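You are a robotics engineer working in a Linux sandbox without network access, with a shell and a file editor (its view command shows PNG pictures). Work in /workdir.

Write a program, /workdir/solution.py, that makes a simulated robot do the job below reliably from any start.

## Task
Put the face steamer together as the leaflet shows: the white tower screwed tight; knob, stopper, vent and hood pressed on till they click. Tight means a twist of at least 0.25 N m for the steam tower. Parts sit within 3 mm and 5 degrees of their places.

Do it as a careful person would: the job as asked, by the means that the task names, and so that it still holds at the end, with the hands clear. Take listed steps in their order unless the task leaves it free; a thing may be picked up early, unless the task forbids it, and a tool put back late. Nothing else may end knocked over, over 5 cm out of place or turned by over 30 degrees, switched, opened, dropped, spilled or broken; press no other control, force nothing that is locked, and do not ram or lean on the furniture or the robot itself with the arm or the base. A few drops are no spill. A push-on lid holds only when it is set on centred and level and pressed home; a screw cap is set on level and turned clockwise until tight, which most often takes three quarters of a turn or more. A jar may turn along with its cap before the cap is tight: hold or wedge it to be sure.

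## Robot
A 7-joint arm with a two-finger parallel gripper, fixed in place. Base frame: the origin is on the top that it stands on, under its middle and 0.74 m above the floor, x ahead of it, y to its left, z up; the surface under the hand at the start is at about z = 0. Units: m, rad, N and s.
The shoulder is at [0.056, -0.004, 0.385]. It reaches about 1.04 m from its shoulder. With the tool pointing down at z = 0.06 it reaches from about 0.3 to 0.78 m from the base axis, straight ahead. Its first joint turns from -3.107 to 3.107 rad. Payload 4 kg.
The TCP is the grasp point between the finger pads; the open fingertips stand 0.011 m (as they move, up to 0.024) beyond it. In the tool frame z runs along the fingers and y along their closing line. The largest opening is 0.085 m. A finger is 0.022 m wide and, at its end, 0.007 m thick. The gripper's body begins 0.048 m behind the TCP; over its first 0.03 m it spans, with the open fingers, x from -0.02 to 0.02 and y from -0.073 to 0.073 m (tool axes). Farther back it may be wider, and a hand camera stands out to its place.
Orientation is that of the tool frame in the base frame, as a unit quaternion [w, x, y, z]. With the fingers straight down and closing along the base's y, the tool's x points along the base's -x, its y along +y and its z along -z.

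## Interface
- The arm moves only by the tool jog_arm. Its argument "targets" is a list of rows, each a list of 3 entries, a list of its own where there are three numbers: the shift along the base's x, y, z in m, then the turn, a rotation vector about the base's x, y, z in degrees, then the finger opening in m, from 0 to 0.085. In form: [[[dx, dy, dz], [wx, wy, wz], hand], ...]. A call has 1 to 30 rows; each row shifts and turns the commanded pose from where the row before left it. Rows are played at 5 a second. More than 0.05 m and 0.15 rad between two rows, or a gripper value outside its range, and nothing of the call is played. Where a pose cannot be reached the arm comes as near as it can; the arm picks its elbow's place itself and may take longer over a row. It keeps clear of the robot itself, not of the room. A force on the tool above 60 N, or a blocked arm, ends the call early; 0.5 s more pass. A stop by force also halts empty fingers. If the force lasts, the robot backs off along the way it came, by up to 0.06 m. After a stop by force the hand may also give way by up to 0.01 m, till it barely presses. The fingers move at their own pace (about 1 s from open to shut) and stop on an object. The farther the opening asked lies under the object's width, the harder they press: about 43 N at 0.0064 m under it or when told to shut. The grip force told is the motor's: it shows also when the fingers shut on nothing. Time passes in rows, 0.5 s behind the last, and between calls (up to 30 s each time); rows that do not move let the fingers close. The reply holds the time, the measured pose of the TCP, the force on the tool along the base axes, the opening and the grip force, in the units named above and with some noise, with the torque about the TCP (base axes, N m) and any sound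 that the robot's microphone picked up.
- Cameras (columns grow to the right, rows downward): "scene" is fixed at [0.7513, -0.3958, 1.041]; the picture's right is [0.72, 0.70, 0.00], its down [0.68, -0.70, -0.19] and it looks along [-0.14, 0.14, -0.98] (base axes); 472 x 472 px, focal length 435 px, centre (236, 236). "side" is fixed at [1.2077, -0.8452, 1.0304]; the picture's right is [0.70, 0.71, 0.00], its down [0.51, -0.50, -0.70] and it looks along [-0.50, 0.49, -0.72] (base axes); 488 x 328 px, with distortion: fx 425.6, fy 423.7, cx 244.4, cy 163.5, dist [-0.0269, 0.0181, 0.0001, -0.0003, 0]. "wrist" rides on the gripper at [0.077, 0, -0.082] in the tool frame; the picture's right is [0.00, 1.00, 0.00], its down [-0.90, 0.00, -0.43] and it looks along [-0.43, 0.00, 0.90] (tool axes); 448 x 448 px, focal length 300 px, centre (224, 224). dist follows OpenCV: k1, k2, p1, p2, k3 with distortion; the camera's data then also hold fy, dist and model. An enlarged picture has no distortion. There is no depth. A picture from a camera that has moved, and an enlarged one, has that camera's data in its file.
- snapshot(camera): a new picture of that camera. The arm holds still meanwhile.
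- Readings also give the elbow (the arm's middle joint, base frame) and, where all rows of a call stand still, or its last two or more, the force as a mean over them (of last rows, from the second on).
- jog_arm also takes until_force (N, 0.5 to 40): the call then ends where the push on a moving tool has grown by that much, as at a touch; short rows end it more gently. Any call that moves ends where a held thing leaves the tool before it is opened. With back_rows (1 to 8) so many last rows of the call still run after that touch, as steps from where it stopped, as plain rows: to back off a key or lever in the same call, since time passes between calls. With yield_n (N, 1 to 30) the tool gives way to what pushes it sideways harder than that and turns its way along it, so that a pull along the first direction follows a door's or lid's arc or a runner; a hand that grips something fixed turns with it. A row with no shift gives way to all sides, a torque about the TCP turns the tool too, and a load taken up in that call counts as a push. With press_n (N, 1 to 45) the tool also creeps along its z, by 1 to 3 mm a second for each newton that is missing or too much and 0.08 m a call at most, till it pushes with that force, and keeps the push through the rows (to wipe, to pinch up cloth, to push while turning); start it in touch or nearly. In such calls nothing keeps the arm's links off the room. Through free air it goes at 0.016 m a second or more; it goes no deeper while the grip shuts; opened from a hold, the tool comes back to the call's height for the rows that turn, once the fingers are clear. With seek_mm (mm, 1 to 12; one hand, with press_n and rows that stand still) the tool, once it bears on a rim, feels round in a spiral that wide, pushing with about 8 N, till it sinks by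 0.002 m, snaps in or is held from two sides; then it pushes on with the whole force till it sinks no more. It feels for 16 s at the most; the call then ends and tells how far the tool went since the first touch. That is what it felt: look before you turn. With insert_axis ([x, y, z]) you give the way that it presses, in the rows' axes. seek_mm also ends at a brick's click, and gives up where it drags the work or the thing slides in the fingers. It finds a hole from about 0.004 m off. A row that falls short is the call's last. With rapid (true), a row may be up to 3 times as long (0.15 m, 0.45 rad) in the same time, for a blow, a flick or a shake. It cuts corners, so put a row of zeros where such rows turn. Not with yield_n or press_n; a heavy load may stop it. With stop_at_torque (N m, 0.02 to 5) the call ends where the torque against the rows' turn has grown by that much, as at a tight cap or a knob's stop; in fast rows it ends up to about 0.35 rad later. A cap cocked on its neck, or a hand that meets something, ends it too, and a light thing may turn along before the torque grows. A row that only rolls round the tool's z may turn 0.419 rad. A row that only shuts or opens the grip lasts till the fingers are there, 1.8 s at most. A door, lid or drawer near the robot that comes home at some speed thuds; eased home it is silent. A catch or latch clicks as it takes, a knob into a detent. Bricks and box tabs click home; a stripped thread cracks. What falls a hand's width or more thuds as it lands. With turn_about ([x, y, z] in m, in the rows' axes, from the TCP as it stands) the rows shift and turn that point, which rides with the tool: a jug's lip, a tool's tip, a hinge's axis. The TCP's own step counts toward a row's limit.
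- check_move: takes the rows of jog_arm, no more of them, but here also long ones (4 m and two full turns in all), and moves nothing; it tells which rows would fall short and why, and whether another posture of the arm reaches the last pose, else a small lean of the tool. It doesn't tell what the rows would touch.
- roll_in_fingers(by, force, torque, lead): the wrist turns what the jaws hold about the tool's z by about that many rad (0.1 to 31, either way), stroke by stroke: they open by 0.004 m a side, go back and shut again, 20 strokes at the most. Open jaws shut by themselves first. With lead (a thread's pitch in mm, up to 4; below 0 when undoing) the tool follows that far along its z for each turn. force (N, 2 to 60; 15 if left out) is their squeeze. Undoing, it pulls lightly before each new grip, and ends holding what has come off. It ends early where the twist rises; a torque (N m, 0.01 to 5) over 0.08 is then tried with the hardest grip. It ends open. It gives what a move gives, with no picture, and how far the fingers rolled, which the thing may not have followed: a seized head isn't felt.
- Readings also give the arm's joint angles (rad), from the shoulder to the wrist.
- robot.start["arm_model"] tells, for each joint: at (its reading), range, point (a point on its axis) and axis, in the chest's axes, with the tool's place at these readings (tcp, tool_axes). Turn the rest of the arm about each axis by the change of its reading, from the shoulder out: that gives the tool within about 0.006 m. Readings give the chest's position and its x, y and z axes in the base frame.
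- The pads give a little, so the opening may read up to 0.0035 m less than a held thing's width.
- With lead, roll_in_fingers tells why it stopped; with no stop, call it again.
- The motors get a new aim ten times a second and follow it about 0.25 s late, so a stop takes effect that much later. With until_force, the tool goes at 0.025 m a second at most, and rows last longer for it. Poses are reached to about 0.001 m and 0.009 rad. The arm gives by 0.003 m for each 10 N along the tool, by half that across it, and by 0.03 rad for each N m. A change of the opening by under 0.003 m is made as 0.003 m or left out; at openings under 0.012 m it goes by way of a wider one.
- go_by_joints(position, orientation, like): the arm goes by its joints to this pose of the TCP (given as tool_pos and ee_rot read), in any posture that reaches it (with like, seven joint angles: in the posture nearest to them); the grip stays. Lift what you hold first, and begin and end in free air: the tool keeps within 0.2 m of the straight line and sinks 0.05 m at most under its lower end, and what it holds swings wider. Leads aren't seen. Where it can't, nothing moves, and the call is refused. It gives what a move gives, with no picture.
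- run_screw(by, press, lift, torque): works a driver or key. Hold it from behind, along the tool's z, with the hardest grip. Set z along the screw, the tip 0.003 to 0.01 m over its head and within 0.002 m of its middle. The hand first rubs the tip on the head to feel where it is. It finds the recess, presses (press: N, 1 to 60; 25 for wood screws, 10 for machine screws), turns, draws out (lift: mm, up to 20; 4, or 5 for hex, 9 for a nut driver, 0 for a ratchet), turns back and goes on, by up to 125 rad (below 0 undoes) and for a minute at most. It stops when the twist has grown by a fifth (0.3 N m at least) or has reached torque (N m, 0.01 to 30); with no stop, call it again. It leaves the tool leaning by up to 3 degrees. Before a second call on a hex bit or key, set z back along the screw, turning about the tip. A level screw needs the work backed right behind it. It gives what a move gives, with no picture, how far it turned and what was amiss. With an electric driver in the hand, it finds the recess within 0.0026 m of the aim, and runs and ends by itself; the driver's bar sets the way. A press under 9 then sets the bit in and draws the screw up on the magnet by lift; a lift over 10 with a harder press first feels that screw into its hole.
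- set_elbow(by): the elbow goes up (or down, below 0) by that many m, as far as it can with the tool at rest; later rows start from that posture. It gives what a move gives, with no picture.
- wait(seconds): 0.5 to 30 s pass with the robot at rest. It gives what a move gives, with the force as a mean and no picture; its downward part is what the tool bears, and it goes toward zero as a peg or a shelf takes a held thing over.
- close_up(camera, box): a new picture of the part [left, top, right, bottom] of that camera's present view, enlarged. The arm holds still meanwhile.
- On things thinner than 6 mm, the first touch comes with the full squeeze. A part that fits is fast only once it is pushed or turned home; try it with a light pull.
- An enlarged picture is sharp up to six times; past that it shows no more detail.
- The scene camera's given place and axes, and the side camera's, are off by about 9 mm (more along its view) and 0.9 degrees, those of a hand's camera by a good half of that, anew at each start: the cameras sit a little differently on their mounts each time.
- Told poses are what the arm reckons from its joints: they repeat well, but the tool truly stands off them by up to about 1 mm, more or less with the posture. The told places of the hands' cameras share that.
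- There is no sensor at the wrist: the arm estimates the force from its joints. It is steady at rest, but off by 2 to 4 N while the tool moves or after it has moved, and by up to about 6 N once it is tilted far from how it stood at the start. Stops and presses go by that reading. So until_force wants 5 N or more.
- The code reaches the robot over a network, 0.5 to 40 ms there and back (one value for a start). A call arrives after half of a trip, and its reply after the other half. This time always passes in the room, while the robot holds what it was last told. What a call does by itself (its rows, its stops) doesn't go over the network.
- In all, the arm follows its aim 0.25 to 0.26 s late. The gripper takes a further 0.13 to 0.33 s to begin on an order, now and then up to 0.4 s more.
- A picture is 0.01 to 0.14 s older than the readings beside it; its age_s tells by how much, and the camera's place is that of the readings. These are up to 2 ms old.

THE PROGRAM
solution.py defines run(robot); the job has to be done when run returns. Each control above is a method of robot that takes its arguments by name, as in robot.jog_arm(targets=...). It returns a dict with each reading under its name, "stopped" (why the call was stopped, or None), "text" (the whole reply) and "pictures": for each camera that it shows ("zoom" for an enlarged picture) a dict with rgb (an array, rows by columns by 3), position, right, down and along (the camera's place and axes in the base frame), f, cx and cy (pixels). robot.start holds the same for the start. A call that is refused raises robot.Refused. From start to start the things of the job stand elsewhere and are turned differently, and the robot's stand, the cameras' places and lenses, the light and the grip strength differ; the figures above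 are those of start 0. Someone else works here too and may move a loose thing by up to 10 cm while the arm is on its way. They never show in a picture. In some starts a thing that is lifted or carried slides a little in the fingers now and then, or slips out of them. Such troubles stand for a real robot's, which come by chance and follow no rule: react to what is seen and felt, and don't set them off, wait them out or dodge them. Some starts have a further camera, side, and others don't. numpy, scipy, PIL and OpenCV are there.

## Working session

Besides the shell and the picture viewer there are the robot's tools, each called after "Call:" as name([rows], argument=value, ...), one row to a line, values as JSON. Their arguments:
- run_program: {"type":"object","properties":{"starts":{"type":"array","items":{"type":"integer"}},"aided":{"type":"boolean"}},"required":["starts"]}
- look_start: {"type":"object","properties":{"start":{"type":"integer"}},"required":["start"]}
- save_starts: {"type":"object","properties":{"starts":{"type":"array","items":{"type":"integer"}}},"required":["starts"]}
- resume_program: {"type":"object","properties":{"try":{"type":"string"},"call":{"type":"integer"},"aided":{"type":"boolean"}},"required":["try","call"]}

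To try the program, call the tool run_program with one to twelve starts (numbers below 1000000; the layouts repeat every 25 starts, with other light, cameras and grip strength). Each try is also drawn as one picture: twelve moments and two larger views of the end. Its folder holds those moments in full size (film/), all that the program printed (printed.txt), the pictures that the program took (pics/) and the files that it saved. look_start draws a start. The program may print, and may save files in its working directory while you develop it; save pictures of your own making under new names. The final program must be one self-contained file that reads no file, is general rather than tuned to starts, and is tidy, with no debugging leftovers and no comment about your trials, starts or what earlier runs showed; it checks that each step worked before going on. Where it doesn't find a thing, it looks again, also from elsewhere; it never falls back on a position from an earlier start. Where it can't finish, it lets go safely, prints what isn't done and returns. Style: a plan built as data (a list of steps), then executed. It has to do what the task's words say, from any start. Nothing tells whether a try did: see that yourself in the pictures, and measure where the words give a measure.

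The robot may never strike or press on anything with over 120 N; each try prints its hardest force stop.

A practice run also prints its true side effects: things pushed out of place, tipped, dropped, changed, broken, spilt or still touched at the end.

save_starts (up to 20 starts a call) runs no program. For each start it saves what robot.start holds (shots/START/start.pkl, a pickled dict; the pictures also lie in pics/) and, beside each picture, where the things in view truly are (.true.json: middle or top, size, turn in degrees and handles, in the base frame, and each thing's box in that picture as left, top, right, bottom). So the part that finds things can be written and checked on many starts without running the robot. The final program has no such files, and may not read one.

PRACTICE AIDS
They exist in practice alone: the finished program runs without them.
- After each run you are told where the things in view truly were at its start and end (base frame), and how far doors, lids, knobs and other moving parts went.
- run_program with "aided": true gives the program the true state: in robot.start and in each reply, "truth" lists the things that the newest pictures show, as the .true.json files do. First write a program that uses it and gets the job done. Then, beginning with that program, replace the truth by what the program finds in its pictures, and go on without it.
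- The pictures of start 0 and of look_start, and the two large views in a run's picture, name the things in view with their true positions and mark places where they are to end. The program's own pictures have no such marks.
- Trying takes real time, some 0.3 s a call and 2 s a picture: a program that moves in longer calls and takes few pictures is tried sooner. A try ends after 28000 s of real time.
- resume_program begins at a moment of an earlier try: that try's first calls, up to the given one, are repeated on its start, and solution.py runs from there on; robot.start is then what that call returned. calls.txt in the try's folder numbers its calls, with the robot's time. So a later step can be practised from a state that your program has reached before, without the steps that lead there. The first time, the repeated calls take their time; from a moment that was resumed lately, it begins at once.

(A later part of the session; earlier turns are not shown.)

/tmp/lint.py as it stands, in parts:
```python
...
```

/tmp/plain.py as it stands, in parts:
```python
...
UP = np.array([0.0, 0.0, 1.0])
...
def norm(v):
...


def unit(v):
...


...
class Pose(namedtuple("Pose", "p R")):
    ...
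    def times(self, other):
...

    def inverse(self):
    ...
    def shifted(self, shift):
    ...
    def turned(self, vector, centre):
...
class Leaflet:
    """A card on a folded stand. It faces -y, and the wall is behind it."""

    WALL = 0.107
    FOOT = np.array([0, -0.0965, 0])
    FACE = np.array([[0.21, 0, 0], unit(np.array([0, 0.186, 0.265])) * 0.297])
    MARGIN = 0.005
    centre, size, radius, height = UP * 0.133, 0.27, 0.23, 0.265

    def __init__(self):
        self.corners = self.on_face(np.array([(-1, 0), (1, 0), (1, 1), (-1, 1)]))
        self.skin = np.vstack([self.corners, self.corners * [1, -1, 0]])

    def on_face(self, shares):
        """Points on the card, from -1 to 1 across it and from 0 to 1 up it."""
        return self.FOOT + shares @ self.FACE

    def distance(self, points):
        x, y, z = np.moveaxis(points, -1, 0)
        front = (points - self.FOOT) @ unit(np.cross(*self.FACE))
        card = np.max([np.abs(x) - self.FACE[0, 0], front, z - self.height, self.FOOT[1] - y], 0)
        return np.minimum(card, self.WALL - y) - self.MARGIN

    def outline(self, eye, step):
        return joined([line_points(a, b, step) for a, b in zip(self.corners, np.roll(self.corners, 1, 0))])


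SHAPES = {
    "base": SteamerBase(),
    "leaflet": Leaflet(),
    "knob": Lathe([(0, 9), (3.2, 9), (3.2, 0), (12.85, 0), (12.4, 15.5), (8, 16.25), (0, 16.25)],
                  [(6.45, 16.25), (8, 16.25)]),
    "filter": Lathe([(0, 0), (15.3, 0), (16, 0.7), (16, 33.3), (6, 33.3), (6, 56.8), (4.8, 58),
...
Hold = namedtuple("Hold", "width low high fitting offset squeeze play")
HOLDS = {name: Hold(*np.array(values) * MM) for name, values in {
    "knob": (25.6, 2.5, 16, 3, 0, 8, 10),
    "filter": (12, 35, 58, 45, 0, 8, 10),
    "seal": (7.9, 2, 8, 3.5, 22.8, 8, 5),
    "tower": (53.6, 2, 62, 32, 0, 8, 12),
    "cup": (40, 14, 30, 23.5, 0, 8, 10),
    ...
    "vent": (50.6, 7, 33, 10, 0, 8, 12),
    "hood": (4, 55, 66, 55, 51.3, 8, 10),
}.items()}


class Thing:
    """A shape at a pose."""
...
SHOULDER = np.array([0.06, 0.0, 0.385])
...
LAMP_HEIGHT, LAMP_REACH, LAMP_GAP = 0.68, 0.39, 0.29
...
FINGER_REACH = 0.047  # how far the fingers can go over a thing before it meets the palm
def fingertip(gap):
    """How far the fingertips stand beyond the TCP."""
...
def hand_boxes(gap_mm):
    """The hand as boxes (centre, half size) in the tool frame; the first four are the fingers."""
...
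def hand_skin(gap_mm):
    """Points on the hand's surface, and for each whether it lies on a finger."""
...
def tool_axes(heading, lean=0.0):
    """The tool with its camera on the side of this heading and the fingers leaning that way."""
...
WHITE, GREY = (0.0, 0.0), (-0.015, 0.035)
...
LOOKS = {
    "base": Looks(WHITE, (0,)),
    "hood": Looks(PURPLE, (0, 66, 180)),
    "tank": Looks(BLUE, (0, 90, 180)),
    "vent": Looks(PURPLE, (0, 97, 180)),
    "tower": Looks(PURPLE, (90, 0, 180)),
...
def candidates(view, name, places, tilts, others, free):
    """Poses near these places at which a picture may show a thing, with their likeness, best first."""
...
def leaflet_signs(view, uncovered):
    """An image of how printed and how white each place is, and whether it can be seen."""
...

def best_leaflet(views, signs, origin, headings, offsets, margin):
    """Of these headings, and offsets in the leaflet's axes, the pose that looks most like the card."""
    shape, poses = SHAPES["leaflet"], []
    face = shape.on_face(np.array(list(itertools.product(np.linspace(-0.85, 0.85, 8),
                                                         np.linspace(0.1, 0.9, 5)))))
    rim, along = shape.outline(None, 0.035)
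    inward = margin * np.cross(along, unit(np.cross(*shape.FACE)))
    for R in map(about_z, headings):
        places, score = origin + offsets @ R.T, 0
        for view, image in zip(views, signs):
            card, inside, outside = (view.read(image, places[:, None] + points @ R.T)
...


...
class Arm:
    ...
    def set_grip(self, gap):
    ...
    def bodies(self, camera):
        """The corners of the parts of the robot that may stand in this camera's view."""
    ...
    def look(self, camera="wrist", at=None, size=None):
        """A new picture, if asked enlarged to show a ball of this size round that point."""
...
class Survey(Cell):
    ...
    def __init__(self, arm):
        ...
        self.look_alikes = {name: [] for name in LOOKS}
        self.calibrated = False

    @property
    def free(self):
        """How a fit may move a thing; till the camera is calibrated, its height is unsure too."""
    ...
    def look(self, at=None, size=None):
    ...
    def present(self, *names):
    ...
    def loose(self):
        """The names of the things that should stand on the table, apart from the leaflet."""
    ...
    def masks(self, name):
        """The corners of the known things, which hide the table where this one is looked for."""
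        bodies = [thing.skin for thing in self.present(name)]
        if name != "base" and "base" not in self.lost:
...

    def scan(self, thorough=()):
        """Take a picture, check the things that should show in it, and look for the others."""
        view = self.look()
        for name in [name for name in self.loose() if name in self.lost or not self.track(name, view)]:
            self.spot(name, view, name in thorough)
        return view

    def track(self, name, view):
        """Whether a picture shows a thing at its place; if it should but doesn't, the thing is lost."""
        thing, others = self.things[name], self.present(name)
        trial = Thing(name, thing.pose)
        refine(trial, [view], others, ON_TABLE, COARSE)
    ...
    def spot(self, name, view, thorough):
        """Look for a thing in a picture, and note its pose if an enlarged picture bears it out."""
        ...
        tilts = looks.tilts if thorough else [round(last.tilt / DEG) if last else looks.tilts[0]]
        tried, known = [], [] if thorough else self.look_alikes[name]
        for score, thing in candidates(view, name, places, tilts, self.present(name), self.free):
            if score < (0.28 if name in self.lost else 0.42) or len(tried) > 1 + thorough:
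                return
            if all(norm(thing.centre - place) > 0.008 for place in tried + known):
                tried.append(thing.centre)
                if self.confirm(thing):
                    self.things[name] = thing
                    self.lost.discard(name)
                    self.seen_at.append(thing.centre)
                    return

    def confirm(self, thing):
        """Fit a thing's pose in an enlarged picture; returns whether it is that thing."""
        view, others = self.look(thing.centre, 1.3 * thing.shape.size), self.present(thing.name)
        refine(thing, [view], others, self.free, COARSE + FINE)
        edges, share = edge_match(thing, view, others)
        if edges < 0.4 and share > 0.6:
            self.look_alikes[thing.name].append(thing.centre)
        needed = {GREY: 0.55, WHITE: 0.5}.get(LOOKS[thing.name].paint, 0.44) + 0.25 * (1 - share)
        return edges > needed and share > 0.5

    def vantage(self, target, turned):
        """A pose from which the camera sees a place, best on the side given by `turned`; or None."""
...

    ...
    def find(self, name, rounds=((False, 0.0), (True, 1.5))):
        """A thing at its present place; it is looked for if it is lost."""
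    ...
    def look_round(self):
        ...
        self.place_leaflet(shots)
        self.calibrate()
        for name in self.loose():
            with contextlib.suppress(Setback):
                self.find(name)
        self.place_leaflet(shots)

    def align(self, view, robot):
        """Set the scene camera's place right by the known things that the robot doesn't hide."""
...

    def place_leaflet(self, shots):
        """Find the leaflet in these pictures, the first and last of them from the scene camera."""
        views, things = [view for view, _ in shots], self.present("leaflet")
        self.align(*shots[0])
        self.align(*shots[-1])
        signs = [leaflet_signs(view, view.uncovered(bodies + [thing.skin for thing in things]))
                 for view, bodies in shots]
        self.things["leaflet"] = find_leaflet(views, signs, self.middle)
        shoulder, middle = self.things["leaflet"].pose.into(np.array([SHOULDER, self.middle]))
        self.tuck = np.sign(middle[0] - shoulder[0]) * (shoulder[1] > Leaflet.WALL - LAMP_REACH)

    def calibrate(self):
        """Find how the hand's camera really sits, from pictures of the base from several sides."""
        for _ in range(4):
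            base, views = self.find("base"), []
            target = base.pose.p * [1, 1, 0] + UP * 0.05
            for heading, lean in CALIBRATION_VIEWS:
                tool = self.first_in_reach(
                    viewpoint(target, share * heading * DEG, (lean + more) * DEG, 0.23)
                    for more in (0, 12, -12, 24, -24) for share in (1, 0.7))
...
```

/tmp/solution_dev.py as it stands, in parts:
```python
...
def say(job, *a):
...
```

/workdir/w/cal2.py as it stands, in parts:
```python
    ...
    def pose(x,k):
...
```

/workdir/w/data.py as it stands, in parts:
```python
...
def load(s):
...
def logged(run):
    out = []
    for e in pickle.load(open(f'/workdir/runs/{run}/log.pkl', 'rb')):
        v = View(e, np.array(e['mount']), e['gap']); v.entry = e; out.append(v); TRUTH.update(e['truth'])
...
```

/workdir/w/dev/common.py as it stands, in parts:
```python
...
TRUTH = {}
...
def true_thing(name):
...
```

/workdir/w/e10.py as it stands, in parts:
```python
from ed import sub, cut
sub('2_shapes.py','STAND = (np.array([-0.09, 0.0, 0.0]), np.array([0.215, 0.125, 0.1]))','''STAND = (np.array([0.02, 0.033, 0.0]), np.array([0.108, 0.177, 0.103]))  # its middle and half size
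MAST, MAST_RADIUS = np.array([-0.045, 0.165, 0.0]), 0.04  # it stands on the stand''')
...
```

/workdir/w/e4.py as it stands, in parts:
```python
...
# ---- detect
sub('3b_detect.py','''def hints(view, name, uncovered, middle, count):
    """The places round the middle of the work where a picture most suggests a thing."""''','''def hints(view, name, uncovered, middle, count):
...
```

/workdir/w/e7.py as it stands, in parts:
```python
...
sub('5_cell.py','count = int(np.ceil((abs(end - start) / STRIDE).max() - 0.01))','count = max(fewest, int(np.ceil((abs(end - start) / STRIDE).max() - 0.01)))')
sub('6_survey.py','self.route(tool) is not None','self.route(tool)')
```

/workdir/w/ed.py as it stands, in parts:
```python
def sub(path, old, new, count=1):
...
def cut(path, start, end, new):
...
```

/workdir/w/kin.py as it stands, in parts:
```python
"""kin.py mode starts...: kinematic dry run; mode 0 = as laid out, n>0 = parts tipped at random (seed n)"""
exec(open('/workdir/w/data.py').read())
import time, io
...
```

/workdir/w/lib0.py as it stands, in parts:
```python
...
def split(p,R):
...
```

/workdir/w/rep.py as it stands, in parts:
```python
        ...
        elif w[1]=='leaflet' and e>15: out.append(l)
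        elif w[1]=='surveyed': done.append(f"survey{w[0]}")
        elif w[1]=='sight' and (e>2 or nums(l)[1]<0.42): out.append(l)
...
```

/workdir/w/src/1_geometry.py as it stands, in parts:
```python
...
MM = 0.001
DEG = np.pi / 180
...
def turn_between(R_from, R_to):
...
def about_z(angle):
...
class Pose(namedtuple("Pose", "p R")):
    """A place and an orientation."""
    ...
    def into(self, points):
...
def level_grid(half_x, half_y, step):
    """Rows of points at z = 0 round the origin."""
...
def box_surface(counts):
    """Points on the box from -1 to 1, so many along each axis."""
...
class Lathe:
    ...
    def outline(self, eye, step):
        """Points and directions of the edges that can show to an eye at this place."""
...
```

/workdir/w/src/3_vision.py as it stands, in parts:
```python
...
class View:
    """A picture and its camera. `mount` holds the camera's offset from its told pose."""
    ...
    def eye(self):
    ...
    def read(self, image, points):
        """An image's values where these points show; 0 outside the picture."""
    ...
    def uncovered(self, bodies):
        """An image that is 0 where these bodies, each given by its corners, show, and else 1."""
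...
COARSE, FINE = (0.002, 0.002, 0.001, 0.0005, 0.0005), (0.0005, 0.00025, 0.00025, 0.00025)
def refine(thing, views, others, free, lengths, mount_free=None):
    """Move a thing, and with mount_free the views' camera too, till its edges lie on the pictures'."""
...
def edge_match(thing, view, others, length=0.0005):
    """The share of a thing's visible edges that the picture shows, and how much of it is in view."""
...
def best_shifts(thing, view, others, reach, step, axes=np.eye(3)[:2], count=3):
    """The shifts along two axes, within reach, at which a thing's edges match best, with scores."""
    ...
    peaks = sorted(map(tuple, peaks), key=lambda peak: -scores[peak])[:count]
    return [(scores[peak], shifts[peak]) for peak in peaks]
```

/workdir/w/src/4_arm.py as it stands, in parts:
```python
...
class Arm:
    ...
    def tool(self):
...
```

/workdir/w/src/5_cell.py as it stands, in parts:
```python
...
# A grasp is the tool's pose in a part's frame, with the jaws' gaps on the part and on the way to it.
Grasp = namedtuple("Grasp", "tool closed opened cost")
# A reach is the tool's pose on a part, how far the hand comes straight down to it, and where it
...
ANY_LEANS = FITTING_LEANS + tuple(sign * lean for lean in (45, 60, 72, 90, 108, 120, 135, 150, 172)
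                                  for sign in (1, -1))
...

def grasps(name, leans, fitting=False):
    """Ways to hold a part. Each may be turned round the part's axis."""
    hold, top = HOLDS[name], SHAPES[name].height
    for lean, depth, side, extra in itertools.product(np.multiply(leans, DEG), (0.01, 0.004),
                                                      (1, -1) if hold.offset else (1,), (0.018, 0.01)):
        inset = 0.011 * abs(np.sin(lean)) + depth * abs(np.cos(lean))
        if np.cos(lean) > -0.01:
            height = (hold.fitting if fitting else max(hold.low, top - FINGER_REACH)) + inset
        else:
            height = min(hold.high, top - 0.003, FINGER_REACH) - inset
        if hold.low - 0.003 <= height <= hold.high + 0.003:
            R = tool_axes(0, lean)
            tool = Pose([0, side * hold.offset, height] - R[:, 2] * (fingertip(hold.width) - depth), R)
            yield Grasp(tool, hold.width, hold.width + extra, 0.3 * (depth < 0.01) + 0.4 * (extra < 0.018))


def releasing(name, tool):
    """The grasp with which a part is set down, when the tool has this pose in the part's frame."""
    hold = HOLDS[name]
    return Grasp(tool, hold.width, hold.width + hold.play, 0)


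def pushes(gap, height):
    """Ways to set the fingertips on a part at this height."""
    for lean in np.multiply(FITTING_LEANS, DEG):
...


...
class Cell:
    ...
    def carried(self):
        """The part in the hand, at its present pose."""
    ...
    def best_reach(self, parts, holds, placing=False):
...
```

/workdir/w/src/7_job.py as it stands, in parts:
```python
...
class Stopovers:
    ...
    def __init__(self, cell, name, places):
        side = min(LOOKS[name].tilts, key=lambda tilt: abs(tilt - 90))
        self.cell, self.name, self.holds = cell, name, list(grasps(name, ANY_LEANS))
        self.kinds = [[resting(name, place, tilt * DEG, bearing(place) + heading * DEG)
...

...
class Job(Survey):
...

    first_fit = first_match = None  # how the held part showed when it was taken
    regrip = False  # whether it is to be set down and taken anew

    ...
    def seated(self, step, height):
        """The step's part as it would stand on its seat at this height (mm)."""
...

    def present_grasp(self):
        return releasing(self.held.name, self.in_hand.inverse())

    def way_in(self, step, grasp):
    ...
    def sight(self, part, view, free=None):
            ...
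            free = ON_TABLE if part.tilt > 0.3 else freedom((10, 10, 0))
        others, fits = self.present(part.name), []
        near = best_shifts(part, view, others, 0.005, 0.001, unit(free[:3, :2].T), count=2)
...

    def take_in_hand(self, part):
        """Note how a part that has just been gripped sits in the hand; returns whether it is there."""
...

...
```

```bash
cd /workdir; N=12 python3 w/rep.py 043 27 35 42 44 | cut -c1-150 | grep -v "seat \[\|on seat wick"; for r in 27 30 35 44; do grep -B3 "things have been moved" runs/043_start$r/say.txt | cut -c1-130; done; for r in 30 32; do n=$(grep "twist.*True" runs/043_start$r/say.txt | tr -d '[' | cut -d']' -f1); sed -n "$((n-14)),$((n+2))p" runs/043_start$r/trace.txt | grep -o "M\[[^]]*\]" | awk -F', ' '{printf "%s ", $3}'; echo; done
```

```text
== 043_start27 survey[67] knob[107] filt[168] seal[231] put Mz0.86 towe[376] cup[405] wick[434] tank[465] stop[506] vent[548] hood[590]
   [153] BACK OFF it stands 2 mm too high
   [172] BACK OFF things have been moved
   ... 33
== 043_start35 survey[103] knob[144] filt[189] seal[253] put Mz0.81 towe[395] cup[422] wick[451] tank[480] stop[526] vent[568] hood[617]
   [56] confirm filter False [0.8 0.45] err[ 0 -4 0] tilt0/0
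   [193] BACK OFF things have been moved
   [259] BACK OFF things have been moved
   [402] sight cup [0.38 1. ] err[0 0 0] tilt0/0 gap 0.0584 0.0
   [406] sight cup [0.36 0.94] err[0 0 0] tilt0/0 gap 0.0399 38.7
== 043_start42 survey[78] knob[121] filt[165] seal[243] put put Mz0.99 towe[425] cup[454] wick[492] tank[520] stop[559] vent[600] hood[644]
   [132] sight filter [0.24 0.51] err[0 0 0] tilt0/0 gap 0.0117 34.2
   [255] sight tower [0.38 0.98] err[0 0 0] tilt90/91 gap 0.0528 33.4
   [260] ] it found no way there; nothing moved
   [286] BACK OFF the arm did not get where it should (stopped in row 4: the held thing left the tool; the commanded pose is now the measured one)
   [333] hold tower [0.64 0.93] 0.68 slid [0. 0. 5.1] [-0. 0. 0.] err[0 0 0] tilt0/0 foot 102.0 [0.102, 0.176] 0.0519 34.1
   [460] sight wick [0.06 1. ] err[-32 6 0] tilt0/0 gap 0.0429 0.1
   [460] BACK OFF it is no longer where it was
== 043_start44 survey[100] knob[140] filt[185] seal[246] put Mz0.50 towe[396] cup[423] wick[450] tank[477] stop[519] vent[560] hood[601]
   [20] leaflet err[ 29 -24] tilt0/0 [0. 0. 0.] -1.0
   [51] confirm filter False [0.66 0.48] err[ 0 -3 0] tilt0/0
   [100] leaflet err[18 -6] tilt0/0 [-21. 3. -1.] -0.0
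   [144] BACK OFF things have been moved
   [246] on seat seal [0. 0.] z 51.0 tilt 0.2 true [0.052, 0.06] 0
   [247] PICK tower cost 3.89 lean 72 tool 35 [0.196 0.054 0.04 ] [-15.2 0. 43.7] 0.0716
[168] PICK seal cost 0.81 lean 0 tool 0 [0.616 0.076 0.028] [  0.  -22.8  27.5] 0.0259
[171] track fails seal [0.45 1.  ] err[2 3 0] tilt0/0
[172] confirm seal True [0.75 1.  ] err[1 1 0] tilt0/0
[172] BACK OFF things have been moved
[163] PICK seal cost 0.80 lean 0 tool 0 [0.347 0.1   0.028] [ 0.  22.8 27.5] 0.0259
[166] track fails seal [0.6 1. ] err[3 1 0] tilt0/0
[167] confirm seal True [0.75 1.  ] err[1 0 0] tilt0/0
[167] BACK OFF things have been moved
[189] PICK seal cost 0.83 lean 0 tool 0 [ 0.254 -0.306  0.028] [  0.  -22.8  27.5] 0.0259
[192] track fails seal [0.5 1. ] err[2 0 0] tilt0/0
[193] confirm seal True [0.82 1.  ] err[0 0 0] tilt0/0
[193] BACK OFF things have been moved
--
[254] PICK tower cost 1.97 lean 72 tool 18 [ 0.493 -0.405  0.036] [-9.5  0.  43.7] 0.0716
[258] track fails tower [0.09 1.  ] err[ 58 -58   0] tilt90/91
[259] confirm tower True [0.7 1. ] err[ 0 -1  0] tilt90/91
[259] BACK OFF things have been moved
[140] PICK filter cost 0.06 lean 0 tool 0 [ 0.313 -0.11   0.069] [ 0.   0.  69.1] 0.03
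[143] track fails filter [0.03 1.  ] err[-58  23   0] tilt0/0
[144] confirm filter True [0.67 1.  ] err[ 1 -1  0] tilt0/0
[144] BACK OFF things have been moved
-0.13] -0.1] -0.1] -0.12] -0.11] 0.36] 0.1] -0.18] -0.13] -0.03] -0.35] 0.42] 0.41] 0.49] 0.35] -0.26] 
0.0] 0.0] -0.05] -0.1] -0.03] -0.06] -0.12] -0.08] -0.15] 0.17] 0.37] 0.54] 0.42] 0.33] 0.37] 0.02] 
```

```bash
cd /workdir; cat > /tmp/lf.py <<'E'
exec(open('/workdir/w/data.py').read())
import os,re
runs=sorted(glob.glob('/workdir/runs/03[89]_*')+glob.glob('/workdir/runs/04[23]_*'))
runs=runs[int(sys.argv[1])::2]
for d in runs:
    run=os.path.basename(d); TRUTH.clear()
    log=pickle.load(open(d+'/log.pkl','rb')); S=open(d+'/say.txt').read().split('\n')
    num=lambda key:[int(s[1:s.index(']')]) for s in S if f'] {key}' in s][0]
    ncal,nsur=num('mount'),num('surveyed')
    L=[e['truth']['leaflet'] for e in log if 'leaflet' in e['truth']]
    if not L: continue
    true=Pose(np.r_[L[0]['centre'][:2],0],about_z(L[0]['yaw']*DEG))
    mount=[e['mount'] for e in log if e['n']>ncal and e['gap'] is not None][0]
    TRUTH.update([e for e in log if e['n']<=nsur][-1]['truth']); TRUTH.update([e for e in log if e['n']<=ncal][-1]['truth'])
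    things=[true_thing(n) for n in LOOKS if n in TRUTH]; things[0].pose=Pose(things[0].pose.p*[1,1,0],things[0].pose.R)
    out=[]
    for upto,zoom in ((ncal,500),(ncal,5000),(nsur,500)):
        views=[View(e,np.array(mount),e['gap']) for e in log if e['n']<=upto and e['gap'] is not None and e['f']<zoom]
        hand=lambda v:[v.tool.out(c+(h+0.003)*box_surface((2,2,2))) for c,h in hand_boxes(round(v.gap/MM))[:9]]
        signs=[leaflet_signs(v,v.uncovered(hand(v)+[t.skin for t in (things if upto==nsur else things[:1])])) for v in views]
        h0=L[0]['yaw']*DEG+2*DEG
        P=best_leaflet(views,signs,true.p+[0.012,0.012,0],h0+np.arange(-6,7)*DEG,level_grid(0.024,0.024,0.003).reshape(-1,3),0.005)
        rim=true.out(SHAPES['leaflet'].outline(None,0.035)[0])
        seen=sum(v.read(s[...,2],rim).sum() for v,s in zip(views,signs))
        out.append(f"{np.round(true.into(P.p)[:2]*1000).astype(int)} {turn_between(true.R,P.R)[2]/DEG:.0f} ({seen:.0f})")
    print(run[:3]+run[9:],*out,sep=' | ',flush=True)
E
(OMP_NUM_THREADS=1 python3 /tmp/lf.py 0 > /tmp/l0 2>&1 &  OMP_NUM_THREADS=1 python3 /tmp/lf.py 1 > /tmp/l1 2>&1; wait); cat /tmp/l0 /tmp/l1 | sort
```

```text
0381 | [0 0] 0 (30) | [0 0] 0 (33) | [0 0] 0 (48)
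03811 | [-3  3] 0 (35) | [-3  3] 0 (43) | [-2  2] 1 (50)
03817 | [-3  3] 1 (39) | [-3  3] 1 (41) | [0 3] 0 (50)
03818 | [3 2] 0 (37) | [3 2] 0 (37) | [3 2] 0 (49)
0382 | [2 0] 0 (34) | [2 0] 0 (34) | [5 0] 0 (40)
0385 | [3 3] 1 (15) | [3 3] 1 (15) | [3 3] 1 (27)
03918 | [3 2] 0 (37) | [3 2] 0 (37) | [3 2] 0 (49)
03925 | [6 0] -1 (19) | [6 0] -1 (19) | [0 0] 0 (37)
03929 | [-3  0] 0 (26) | [-3  0] 0 (26) | [-3  0] 0 (54)
0393 | [0 2] 0 (32) | [0 2] 0 (32) | [0 2] 0 (43)
03933 | [-5 11] 2 (16) | [-5 11] 2 (16) | [-2 13] 0 (15)
03934 | [3 3] -1 (60) | [3 3] -1 (60) | [3 3] -1 (77)
03937 | [-14  12] 2 (18) | [-14  12] 2 (22) | [1 0] 1 (59)
03938 | [1 5] 1 (27) | [1 5] 1 (29) | [-5  2] 0 (49)
04218 | [0 2] 0 (37) | [0 2] 0 (37) | [0 2] 0 (49)
04226 | [-6  0] 1 (22) | [-6  0] 1 (23) | [3 0] 0 (36)
04231 | [0 0] 0 (17) | [0 0] 0 (17) | [0 0] 0 (24)
04236 | [0 0] -2 (30) | [0 0] -2 (30) | [3 3] 0 (50)
04240 | [-6  0] 0 (25) | [-6  0] 0 (25) | [-3  3] 1 (38)
04243 | [ 0 -1] 0 (52) | [ 0 -1] 0 (52) | [-3 -1] 0 (71)
04327 | [2 2] 1 (46) | [2 2] 1 (46) | [2 2] 1 (57)
04330 | [6 6] -1 (24) | [6 6] -1 (24) | [6 3] -1 (29)
04332 | [ 4 -1] -1 (19) | [ 4 -1] -1 (19) | [1 1] 1 (85)
04335 | [ 5 -3] -2 (30) | [0 0] -2 (33) | [-6  0] 0 (63)
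04339 | [12  0] -2 (24) | [12  0] -2 (24) | [6 0] 0 (33)
04341 | [-3  0] 0 (31) | [-3  0] 0 (33) | [-3  0] 0 (49)
04342 | [-6  3] 1 (37) | [-6  3] 1 (38) | [0 3] -1 (60)
04344 | [3 2] 0 (47) | [3 2] 0 (69) | [3 2] 0 (71)
```

```bash
cd /workdir/w; cat tip.py; sed -n 1,62p kin.py; grep -n "HOLDS\|releasing" src/*.py | grep -v "^src/2_"
```

```text
"""tip.py seed count [part:tilt ...]: dry run of one step with its part fallen between its place and the base"""
exec(open('/workdir/w/kin.py').read().split("mode=int(sys.argv[1])")[0])
seed,count=int(sys.argv[1]),int(sys.argv[2]); ATTEMPTS=2
cases=[(c.split(':')[0],int(c.split(':')[1])) for c in sys.argv[3:]] or [(s.part,t) for s in PLAN for t in LOOKS[s.part].tilts if t]
class Tip(Dry):
    def pick(s,reach):
        s.arm.robot.width=HOLDS[reach.part.name].width; s.log.append(f"{reach.part.tilt/DEG:.0f}/{np.arccos(-reach.tool.R[2,2])/DEG:.0f}")
        Job.pick(s,reach)
    def screw(s,step): pass
    push=ease=click=screw
def setup(name,tilt,st_no):
    global st,rb,L
    st=load(st_no); SHAPES['base']=SteamerBase(); job0=Cell(None)
    things={n:true_thing(n) for n in LOOKS}; things['base'].pose=Pose(things['base'].pose.p*[1,1,0],things['base'].pose.R)
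    L=Pose(*leaf[st_no]); seen=[t.centre for t in things.values()]; middle=np.mean(seen,0)*[1,1,0]
    sh,mi=L.into(np.array([SHOULDER,middle])); job0.tuck=np.sign(mi[0]-sh[0])*(sh[1]>Leaflet.WALL-LAMP_REACH); job0.arm=FakeArm({}); job0.arm.bumps=0
    job0.things={'leaflet':Thing('leaflet',L)}; q,c=job0.posture_costs(from_polar([bearing(middle),0.4,0.2,0,0,0])); st['joint angles']=q[c.argmin()]
    rb=Robot(st); job=rb.job=Tip(Arm(rb)); job.log=[]; job.n0=1; job.things=things; job.lost=set(); job.calibrated=True; job.seen_at=seen; job.middle=middle; job.place_leaflet([])
    for step in PLAN:
        if step.part==name: break
        job.note_fitted(step,step.home)
    rng=np.random.default_rng([seed,st_no,tilt,len(name)]); a,b=things[name].centre,job.seated(step,0).pose.p
    for _ in range(200):
        t=resting(name,(a+(b-a)*rng.uniform(0,1)+rng.normal(size=3)*0.03)*[1,1,0],tilt*DEG,rng.uniform(0,7))
        if job.distance(t.skin,(name,),table=False).min()>0.003: break
    things[name]=t
    return job,step
if count:
  for name,tilt in cases:
    res=[]; t0=time.process_time(); ok=0
    for st_no in np.random.default_rng([seed,tilt,len(name)]).permutation(20)[:count]:
        job,step=setup(name,tilt,st_no); out=io.StringIO(); room=job.distance(job.things[name].skin,(name,),table=False).min()
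        with contextlib.redirect_stdout(out):
            try: job.assemble(step); ok+=1; res.append(str(len(job.log)))
            except Setback as e: res.append(f"[L{st_no} room{room*1000:.0f} {' '.join(job.log[:5])} {str(e)[9:22]}]")
    print(name,tilt,f'{ok}/{count} cpu{(time.process_time()-t0)/count:.0f}',*res,flush=True)
"""kin.py mode starts...: kinematic dry run; mode 0 = as laid out, n>0 = parts tipped at random (seed n)"""
exec(open('/workdir/w/data.py').read())
import time, io
leaf=pickle.load(open('/workdir/w/leaf_all.pkl','rb'))
def swing(joints):
    elbow, wrist = linkage(joints)[0][[3, 5]] - SHOULDER
    right = unit(np.cross(wrist, UP))
    return np.arctan2(elbow @ right, elbow @ np.cross(right, unit(wrist)))
def tag():
    f=sys._getframe(2); names=[]; part=''
    while f:
        if f.f_code.co_name not in ('follow','call','move','go','<module>','assemble','fetch','go_by_joints'): names.append(f.f_code.co_name)
        if f.f_code.co_name=='assemble': part=f.f_locals['step'].part
        f=f.f_back
    return part+':'+'/'.join(names[::-1])
class Robot:
    class Refused(Exception): pass
    def __init__(s,st):
        s.start=st; s.q=np.array(st['joint angles']); s.T=linkage(s.q)[2]; s.gap=0.085; s.path=[]; s.tags=[]; s.n=s.hops=0; s.job=None; s.width=None; s.t=0
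        st.update(s.read())
    def read(s,stopped=None):
        pl,_,T=linkage(s.q); x,y,z,w=Rotation.from_matrix(T.R).as_quat(); s.n+=1
        held=s.width is not None and s.gap<s.width
        return {'tool_pos':T.p,'ee_rot':[w,x,y,z],'joint angles':s.q,'elbow':pl[3],'finger_gap':s.width if held else s.gap,'grip_force':40*held,'contact_force':[0,0,0],'wrist_torque':[0,0,0],'text':'heard: click','stopped':stopped}
    def jog_arm(s,targets,**o):
        for d,w,g in targets:
            assert norm(d)<=0.05 and norm(w)*DEG<=0.15
            T=Pose(s.T.p+d,turn(np.array(w)*DEG)@s.T.R); s.gap=g
            if 'until_force' in o and s.job.held and T.times(s.job.in_hand).out(s.job.held.shape.skin)[:,2].min()<-0.0015: s.T=linkage(s.q)[2]; return s.read('touch')
            s.T=T; s.q=next(foresee(s.q,[s.T])); s.path.append(s.q); s.tags.append(tag())
        if 'press_n' in o: s.T=linkage(s.q)[2]
        return s.read()
    def go_by_joints(s,position,orientation,like):
        like=np.array(like); s.T=linkage(like)[2]; assert norm(s.T.p-position)<1e-6
        q=next(foresee(like-0.12*np.eye(7)[2]*like[2],[s.T])); t=tag()+'*'
        for x in np.linspace(s.q,q,int(abs(q-s.q).max()/0.1)+2)[1:]: s.path.append(x); s.tags.append(t)
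        s.t+=0.6+abs(q-s.q).max()/0.37; s.q=q; s.hops+=1; return s.read()
    def snapshot(s,camera): return s.start
class Dry(Job):
    log=None
    def scan(s,thorough=()): pass
    def look(s,*a): s.carried()
    def find(s,name,*a):
        if name in s.lost: s.lost.discard(name); s.log.append('refind')
        return s.things[name]
    def sight(s,*a): return True
    def fit_in_hand(s,pose,view): return 1,pose
    def check_hold(s): pass
    def sight_seat(s,step): pass
    def see_on_seat(s,step): return s.seated(step,step.home)
    def place_leaflet(s,shots):
        s.things['leaflet']=Thing('leaflet',L); sh,mi=L.into(np.array([SHOULDER,s.middle])); s.tuck=np.sign(mi[0]-sh[0])*(sh[1]>Leaflet.WALL-LAMP_REACH); s.n0=s.n0 or len(rb.path)
    def calibrate(s):
        target=s.things['base'].pose.p+UP*0.05; s.k0=0
        for heading,lean in CALIBRATION_VIEWS:
            tool=s.first_in_reach(viewpoint(target,share*heading*DEG,(lean+more)*DEG,0.23) for more in (0,12,-12,24,-24) for share in (1,0.7))
            if tool is not None: s.travel(tool); s.k0+=1
    def pick(s,reach):
        s.arm.robot.width=HOLDS[reach.part.name].width; s.log.append(f"{reach.part.name[:4]}{reach.part.tilt/DEG:.0f}:{reach.cost:.1f}/{np.arccos(-reach.tool.R[2,2])/DEG:.0f}" if reach.part.tilt>0.1 or reach.cost>2 else '')
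        super().pick(reach)
    def let_go(s): super().let_go(); s.arm.robot.width=None
    def screw(s,step): s.arm.robot.width=HOLDS['tower'].width; s.k=0; super().screw(step); s.arm.robot.width=None
src/5_cell.py:25:    hold, top = HOLDS[name], SHAPES[name].height
src/5_cell.py:39:def releasing(name, tool):
src/5_cell.py:41:    hold = HOLDS[name]
src/7_job.py:51:            ways = self.cell.reaches(self.kinds[kind], [releasing(self.name, grasp.tool)], placing=True)
src/7_job.py:120:        return releasing(self.held.name, self.in_hand.inverse())
src/7_job.py:124:        hold = HOLDS[step.part]
src/7_job.py:129:        return self.best_reach([part], [releasing(step.part, grasp.tool)], placing=True)
src/7_job.py:175:        arm, part, hold = self.arm, reach.part, HOLDS[reach.part.name]
src/7_job.py:220:        if not HOLDS[part.name].offset:
src/7_job.py:272:        holds = [releasing(part.name, self.in_hand.inverse().shifted(UP * fall)) for fall in (0, 0.004, 0.01)]
src/7_job.py:294:        hold = HOLDS[self.carried().name]
src/7_job.py:448:            grasp = releasing(step.part, next(grasps(step.part, [lean], fitting=True)).tool)
src/7_job.py:464:        arm, hold = self.arm, HOLDS[step.part]
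```

```bash
cd /workdir/w; cp -r src src_043; PYTHONPATH=. python3 - <<'E'
from ed import sub, cut
# ---- holds
sub('2_shapes.py','''    "hood": (4, 55, 66, 55, 51.3, 8, 10),
}.items()}
''','''    "hood": (4, 55, 66, 55, 51.3, 8, 10),
}.items()}
# Further holds, by which a part that has fallen over can be turned.
SPARE_HOLDS = {"hood": [Hold(*np.array((58.4, 1, 13, 0, 0, 6, 10)) * MM)]}
''')
sub('5_cell.py','''Grasp = namedtuple("Grasp", "tool closed opened cost")''','''Grasp = namedtuple("Grasp", "tool closed opened cost hold", defaults=(None,))''')
cut('5_cell.py','def grasps(name','def pushes(','''def grasps(name, leans, fitting=False):
    """Ways to hold a part. Each may be turned round the part's axis."""
    holds, top = [HOLDS[name]] + ([] if fitting else SPARE_HOLDS.get(name, [])), SHAPES[name].height
    for hold, lean, depth in itertools.product(holds, np.multiply(leans, DEG), (0.01, 0.004)):
        inset = 0.011 * abs(np.sin(lean)) + depth * abs(np.cos(lean))
        if np.cos(lean) > -0.01:
            height = (hold.fitting if fitting else max(hold.low, top - FINGER_REACH)) + inset
        else:
            height = min(hold.high, top - 0.003, FINGER_REACH) - inset
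        if not hold.low - 0.003 <= height <= hold.high + 0.003:
            continue
        R = tool_axes(0, lean)
        for side, extra in itertools.product((1, -1) if hold.offset else (1,), (0.018, 0.01)):
            tool = Pose([0, side * hold.offset, height] - R[:, 2] * (fingertip(hold.width) - depth), R)
            cost = 0.3 * (depth < 0.01) + 0.4 * (extra < 0.018)
            yield Grasp(tool, hold.width, hold.width + extra, cost, hold)


def releasing(grasp):
    """The same grasp for setting the part down, when the jaws need open only a little."""
    return grasp._replace(opened=grasp.closed + grasp.hold.play, cost=0)


''')
sub('7_job.py','[releasing(self.name, grasp.tool)]','[releasing(grasp)]')
sub('7_job.py','''        self.cell, self.name, self.holds = cell, name, list(grasps(name, ANY_LEANS))''','''        self.cell, self.holds = cell, list(grasps(name, ANY_LEANS))''')
sub('7_job.py','''    def present_grasp(self):
        return releasing(self.held.name, self.in_hand.inverse())
''','''    def present_grasp(self, higher=0.0):
        """The grasp in which the part is now held, if asked for letting it go a little higher."""
        return releasing(self.grasp._replace(tool=self.in_hand.inverse().shifted(UP * higher)))
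''')
sub('7_job.py','''        hold = HOLDS[step.part]
        fingers = grasp.tool.out(hand_skin(round(hold.width / MM))[0])
        if fingers[:, 2].min() < hold.fitting - 0.002 or grasp.tool.R[2, 2] > -0.8:
            return None
        part = self.seated(step, step.let_go)
        return self.best_reach([part], [releasing(step.part, grasp.tool)], placing=True)
''','''        fingers = grasp.tool.out(hand_skin(round(grasp.closed / MM))[0])
        if fingers[:, 2].min() < grasp.hold.fitting - 0.002 or grasp.tool.R[2, 2] > -0.8:
            return None
        return self.best_reach([self.seated(step, step.let_go)], [releasing(grasp)], placing=True)
''')
sub('7_job.py','''        arm, part, hold = self.arm, reach.part, HOLDS[reach.part.name]
        planned = part.centre
''','''        arm, part, hold = self.arm, reach.part, reach.grasp.hold
        planned, self.grasp = part.centre, reach.grasp
''')
sub('7_job.py','if not HOLDS[part.name].offset:','if not self.grasp.hold.offset:')
sub('7_job.py','holds = [releasing(part.name, self.in_hand.inverse().shifted(UP * fall)) for fall in (0, 0.004, 0.01)]','holds = [self.present_grasp(higher) for higher in (0, 0.004, 0.01)]')
sub('7_job.py','''        hold = HOLDS[self.carried().name]
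        self.held = None
        self.arm.set_grip(hold.width + hold.play)
''','''        self.carried()
        self.held = None
        self.arm.set_grip(self.present_grasp().opened)
''')
sub('7_job.py','releasing(step.part, next(grasps(step.part, [lean], fitting=True)).tool)','releasing(next(grasps(step.part, [lean], fitting=True)))')
sub('7_job.py','''    first_fit = first_match = None  # how the held part showed when it was taken
''','''    grasp = first_fit = first_match = None  # how the held part was taken, and how it showed then
''')
# ---- leaflet
sub('2_shapes.py','''    MARGIN = 0.005
''','''    MARGIN = 0.005  # kept from its foot; more is kept higher up, where the wrist sweeps past
''')
sub('2_shapes.py','''        return np.minimum(card, self.WALL - y) - self.MARGIN
''','''        return np.minimum(card - 0.08 * z.clip(0, self.height), self.WALL - y) - self.MARGIN
''')
cut('3b_detect.py','def best_leaflet(',None,'''class LeafletSearch:
    """How well pictures show the leaflet at these headings, and offsets in its axes, round a place."""

    def __init__(self, origin, headings, offsets, margin):
        shape = SHAPES["leaflet"]
        face = shape.on_face(np.array(list(itertools.product(np.linspace(-0.85, 0.85, 8),
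                                                             np.linspace(0.1, 0.9, 5)))))
        rim, along = shape.outline(None, 0.035)
        inward = margin * np.cross(along, unit(np.cross(*shape.FACE)))
        self.probes, self.offsets = (face, rim + inward, rim - inward), offsets.reshape(-1, 3)
        self.frames = [Pose(origin, R) for R in about_z(headings)]
        self.scores = np.zeros((len(self.frames), len(self.offsets)))

    def add(self, view, uncovered, weight=1.0):
        """Take in a picture: the card is white and printed, and brighter than what is round it."""
        signs = leaflet_signs(view, uncovered)
        for frame, scores in zip(self.frames, self.scores):
            card, inside, outside = (view.read(signs, frame.out(self.offsets[:, None] + points))
                                     for points in self.probes)
            rise = np.clip((inside[..., 1] - outside[..., 1]) / 0.15, -1, 1) - 0.5 * outside[..., 0] - 0.1
            scores += weight * (((card[..., 0] - 0.2) * card[..., 2]).sum(1)
                                + (rise * inside[..., 2] * outside[..., 2]).sum(1))

    def best(self):
        frame, offset = np.unravel_index(self.scores.argmax(), self.scores.shape)
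        return self.frames[frame].times(Pose(self.offsets[offset], np.eye(3)))
''')
cut('6_survey.py','    def place_leaflet(self','    def calibrate(','''    def place_leaflet(self, shots):
        """Find the leaflet in these pictures, the first and last of them from the scene camera."""
        self.align(*shots[0])
        self.align(*shots[-1])
        shots = [(view, view.uncovered(bodies + self.masks("leaflet"))) for view, bodies in shots]
        rough = LeafletSearch(self.middle, np.arange(0, 360, 4) * DEG,
                              level_grid(0.45, 0.21, 0.015) + [0, 0.4, 0], 0.01)
        for shot in shots:
            rough.add(*shot)
        place, R = rough.best()
        self.leaflet = LeafletSearch(place, np.arctan2(R[1, 0], R[0, 0]) + np.arange(-6, 7) * DEG,
                                     level_grid(0.039, 0.039, 0.003), 0.005)
        for view, uncovered in shots:  # the scene camera's place is less sure than the hand's
            self.leaflet.add(view, uncovered, 0.2 if view.tool is None else 1.0)
        self.things["leaflet"] = Thing("leaflet", self.leaflet.best())
        shoulder, middle = self.things["leaflet"].pose.into(np.array([SHOULDER, self.middle]))
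        self.tuck = np.sign(middle[0] - shoulder[0]) * (shoulder[1] > Leaflet.WALL - LAMP_REACH)

''')
sub('6_survey.py','''        self.calibrate()
        for name in self.loose():
            with contextlib.suppress(Setback):
                self.find(name)
        self.place_leaflet(shots)
''','''        self.calibrate()
        self.place_leaflet(shots)
        for name in self.loose():
            with contextlib.suppress(Setback):
                self.find(name)
''')
sub('6_survey.py','''            self.spot(name, view, name in thorough)
        return view
''','''            self.spot(name, view, name in thorough)
        if self.calibrated:
            self.leaflet.add(view, view.uncovered(hand + self.masks("leaflet")))
            self.things["leaflet"].pose = self.leaflet.best()
        view.gradients.clear()
        return view
''')
sub('6_survey.py','''        view = self.look()
        for name in [name''','''        view, hand = self.look(), self.arm.bodies("wrist")
        for name in [name''')
sub('6_survey.py','''        self.calibrated = False

''','''        self.calibrated = False
        self.middle = self.leaflet = None  # the middle of the work, and the search for the leaflet

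''')
sub('6_survey.py','''        bodies = [thing.skin for thing in self.present(name)]''','''        bodies = [thing.skin for thing in self.present(name)]''')
# ---- confirm
sub('3_vision.py','''    return [(scores[peak], shifts[peak]) for peak in peaks]
''','''    return [(scores[peak], shifts[peak]) for peak in peaks]


def settle(thing, view, others, free):
    """Fit a thing's pose from where it is and from likely places close by; returns its edge match."""
    near, fits = best_shifts(thing, view, others, 0.005, 0.001, unit(free[:3, :2].T), count=2), []
    for shift, lengths in [(0, COARSE + FINE)] + [(shift, FINE) for _, shift in near]:
        trial = Thing(thing.name, thing.pose.shifted(shift))
        refine(trial, [view], others, free, lengths)
        fits.append((edge_match(trial, view, others)[0] - 0.03 * bool(fits), trial.pose))
    match, thing.pose = max(fits, key=lambda fit: fit[0])
    return match
''')
cut('7_job.py','        others, fits = self.present(part.name), []','    def take_in_hand','''        return settle(part, view, self.present(part.name), free) > 0.3

''')
cut('6_survey.py','        tried, known = [], []','    def vantage','''        tried, known = [], [] if thorough else self.look_alikes[name]
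        for score, thing in candidates(view, name, places, tilts, self.present(name), self.free):
            if score < (0.28 if name in self.lost else 0.42) or len(tried) > 1 + thorough:
                return
            if all(norm(thing.centre - place) > 0.008 or score > bar for place, bar in tried + known):
                tried.append((thing.centre, 1.0))
                if self.confirm(thing, score):
                    self.things[name] = thing
                    self.lost.discard(name)
                    self.seen_at.append(thing.centre)
                    return

    def confirm(self, thing, score):
        """Fit a thing's pose in an enlarged picture; returns whether it is that thing."""
        view, others = self.look(thing.centre, 1.3 * thing.shape.size), self.present(thing.name)
        settle(thing, view, others, self.free)
        edges, share = edge_match(thing, view, others)
        if edges < 0.4 and share > 0.6:  # it gets another look only if it seems likelier next time
            self.look_alikes[thing.name].append((thing.centre, min(score + 0.05, 0.5)))
        needed = {GREY: 0.55, WHITE: 0.5}.get(LOOKS[thing.name].paint, 0.44) + 0.25 * (1 - share)
        return edges > needed and share > 0.5

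''')
E
sed -i 's/s.arm.robot.width=HOLDS\[reach.part.name\].width/s.arm.robot.width=reach.grasp.closed/' kin.py tip.py
python3 - <<'E'
p='/workdir/w/kin.py'; s=open(p).read(); s=s.replace("'go_by_joints')","'hop')"); open(p,'w').write(s)
E
cd ..; python3 w/build.py -o/tmp/plain.py; python3 /tmp/lint.py; export OMP_NUM_THREADS=1; (timeout 550 python3 w/tip.py 1 10 hood:180 > /tmp/t0 2>&1 & timeout 550 python3 w/tip.py 1 14 hood:66 > /tmp/t1 2>&1; wait); cat /tmp/t0 /tmp/t1
```

```text
once: ['run']
outline {'eye'}
add {'scores'}
rest {'step'}
2132 lines; >100: 78 >110: 0 max 110
[]
hood 66 11/14 cpu6 1 4 2 2 [L15 room40 refind no way to tak] 2 1 2 1 2 1 [L2 room40 refind no way to tak] [L17 room27 refind no way to tak] 2
```

```bash
cd /workdir; ls; wc -l w/src/*; cat w/tip.py; cat w/kinall.sh
```

```text
pics
runs
shots
solution.py
start0
w
   183 w/src/1_geometry.py
   289 w/src/2_shapes.py
   216 w/src/3_vision.py
   135 w/src/3b_detect.py
   202 w/src/4_arm.py
   306 w/src/5_cell.py
   237 w/src/6_survey.py
   563 w/src/7_job.py
  2131 total
"""tip.py seed count [part:tilt ...]: dry run of one step with its part fallen between its place and the base"""
exec(open('/workdir/w/kin.py').read().split("mode=int(sys.argv[1])")[0])
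seed,count=int(sys.argv[1]),int(sys.argv[2]); ATTEMPTS=2
cases=[(c.split(':')[0],int(c.split(':')[1])) for c in sys.argv[3:]] or [(s.part,t) for s in PLAN for t in LOOKS[s.part].tilts if t]
class Tip(Dry):
    def pick(s,reach):
        s.arm.robot.width=reach.grasp.closed; s.log.append(f"{reach.part.tilt/DEG:.0f}/{np.arccos(-reach.tool.R[2,2])/DEG:.0f}")
        Job.pick(s,reach)
    def screw(s,step): pass
    push=ease=click=screw
def setup(name,tilt,st_no):
    global st,rb,L
    st=load(st_no); SHAPES['base']=SteamerBase(); job0=Cell(None)
    things={n:true_thing(n) for n in LOOKS}; things['base'].pose=Pose(things['base'].pose.p*[1,1,0],things['base'].pose.R)
    L=Pose(*leaf[st_no]); seen=[t.centre for t in things.values()]; middle=np.mean(seen,0)*[1,1,0]
    sh,mi=L.into(np.array([SHOULDER,middle])); job0.tuck=np.sign(mi[0]-sh[0])*(sh[1]>Leaflet.WALL-LAMP_REACH); job0.arm=FakeArm({}); job0.arm.bumps=0
    job0.things={'leaflet':Thing('leaflet',L)}; q,c=job0.posture_costs(from_polar([bearing(middle),0.4,0.2,0,0,0])); st['joint angles']=q[c.argmin()]
    rb=Robot(st); job=rb.job=Tip(Arm(rb)); job.log=[]; job.n0=1; job.things=things; job.lost=set(); job.calibrated=True; job.seen_at=seen; job.middle=middle; job.place_leaflet([])
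    for step in PLAN:
        if step.part==name: break
        job.note_fitted(step,step.home)
    rng=np.random.default_rng([seed,st_no,tilt,len(name)]); a,b=things[name].centre,job.seated(step,0).pose.p
    for _ in range(200):
        t=resting(name,(a+(b-a)*rng.uniform(0,1)+rng.normal(size=3)*0.03)*[1,1,0],tilt*DEG,rng.uniform(0,7))
        if job.distance(t.skin,(name,),table=False).min()>0.003: break
    things[name]=t
    return job,step
if count:
  for name,tilt in cases:
    res=[]; t0=time.process_time(); ok=0
    for st_no in np.random.default_rng([seed,tilt,len(name)]).permutation(20)[:count]:
        job,step=setup(name,tilt,st_no); out=io.StringIO(); room=job.distance(job.things[name].skin,(name,),table=False).min()
        with contextlib.redirect_stdout(out):
            try: job.assemble(step); ok+=1; res.append(str(len(job.log)))
            except Setback as e: res.append(f"[L{st_no} room{room*1000:.0f} {' '.join(job.log[:5])} {str(e)[9:22]}]")
    print(name,tilt,f'{ok}/{count} cpu{(time.process_time()-t0)/count:.0f}',*res,flush=True)
#!/bin/bash
cd /workdir
timeout 560 python3 w/kin.py $1 0 1 2 3 4 5 6 7 8 9 > /tmp/k0.txt 2>&1 &
timeout 560 python3 w/kin.py $1 10 11 12 13 14 15 16 17 18 19 > /tmp/k1.txt 2>&1
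wait; cat /tmp/k0.txt /tmp/k1.txt | cut -c1-${2:-330}
```

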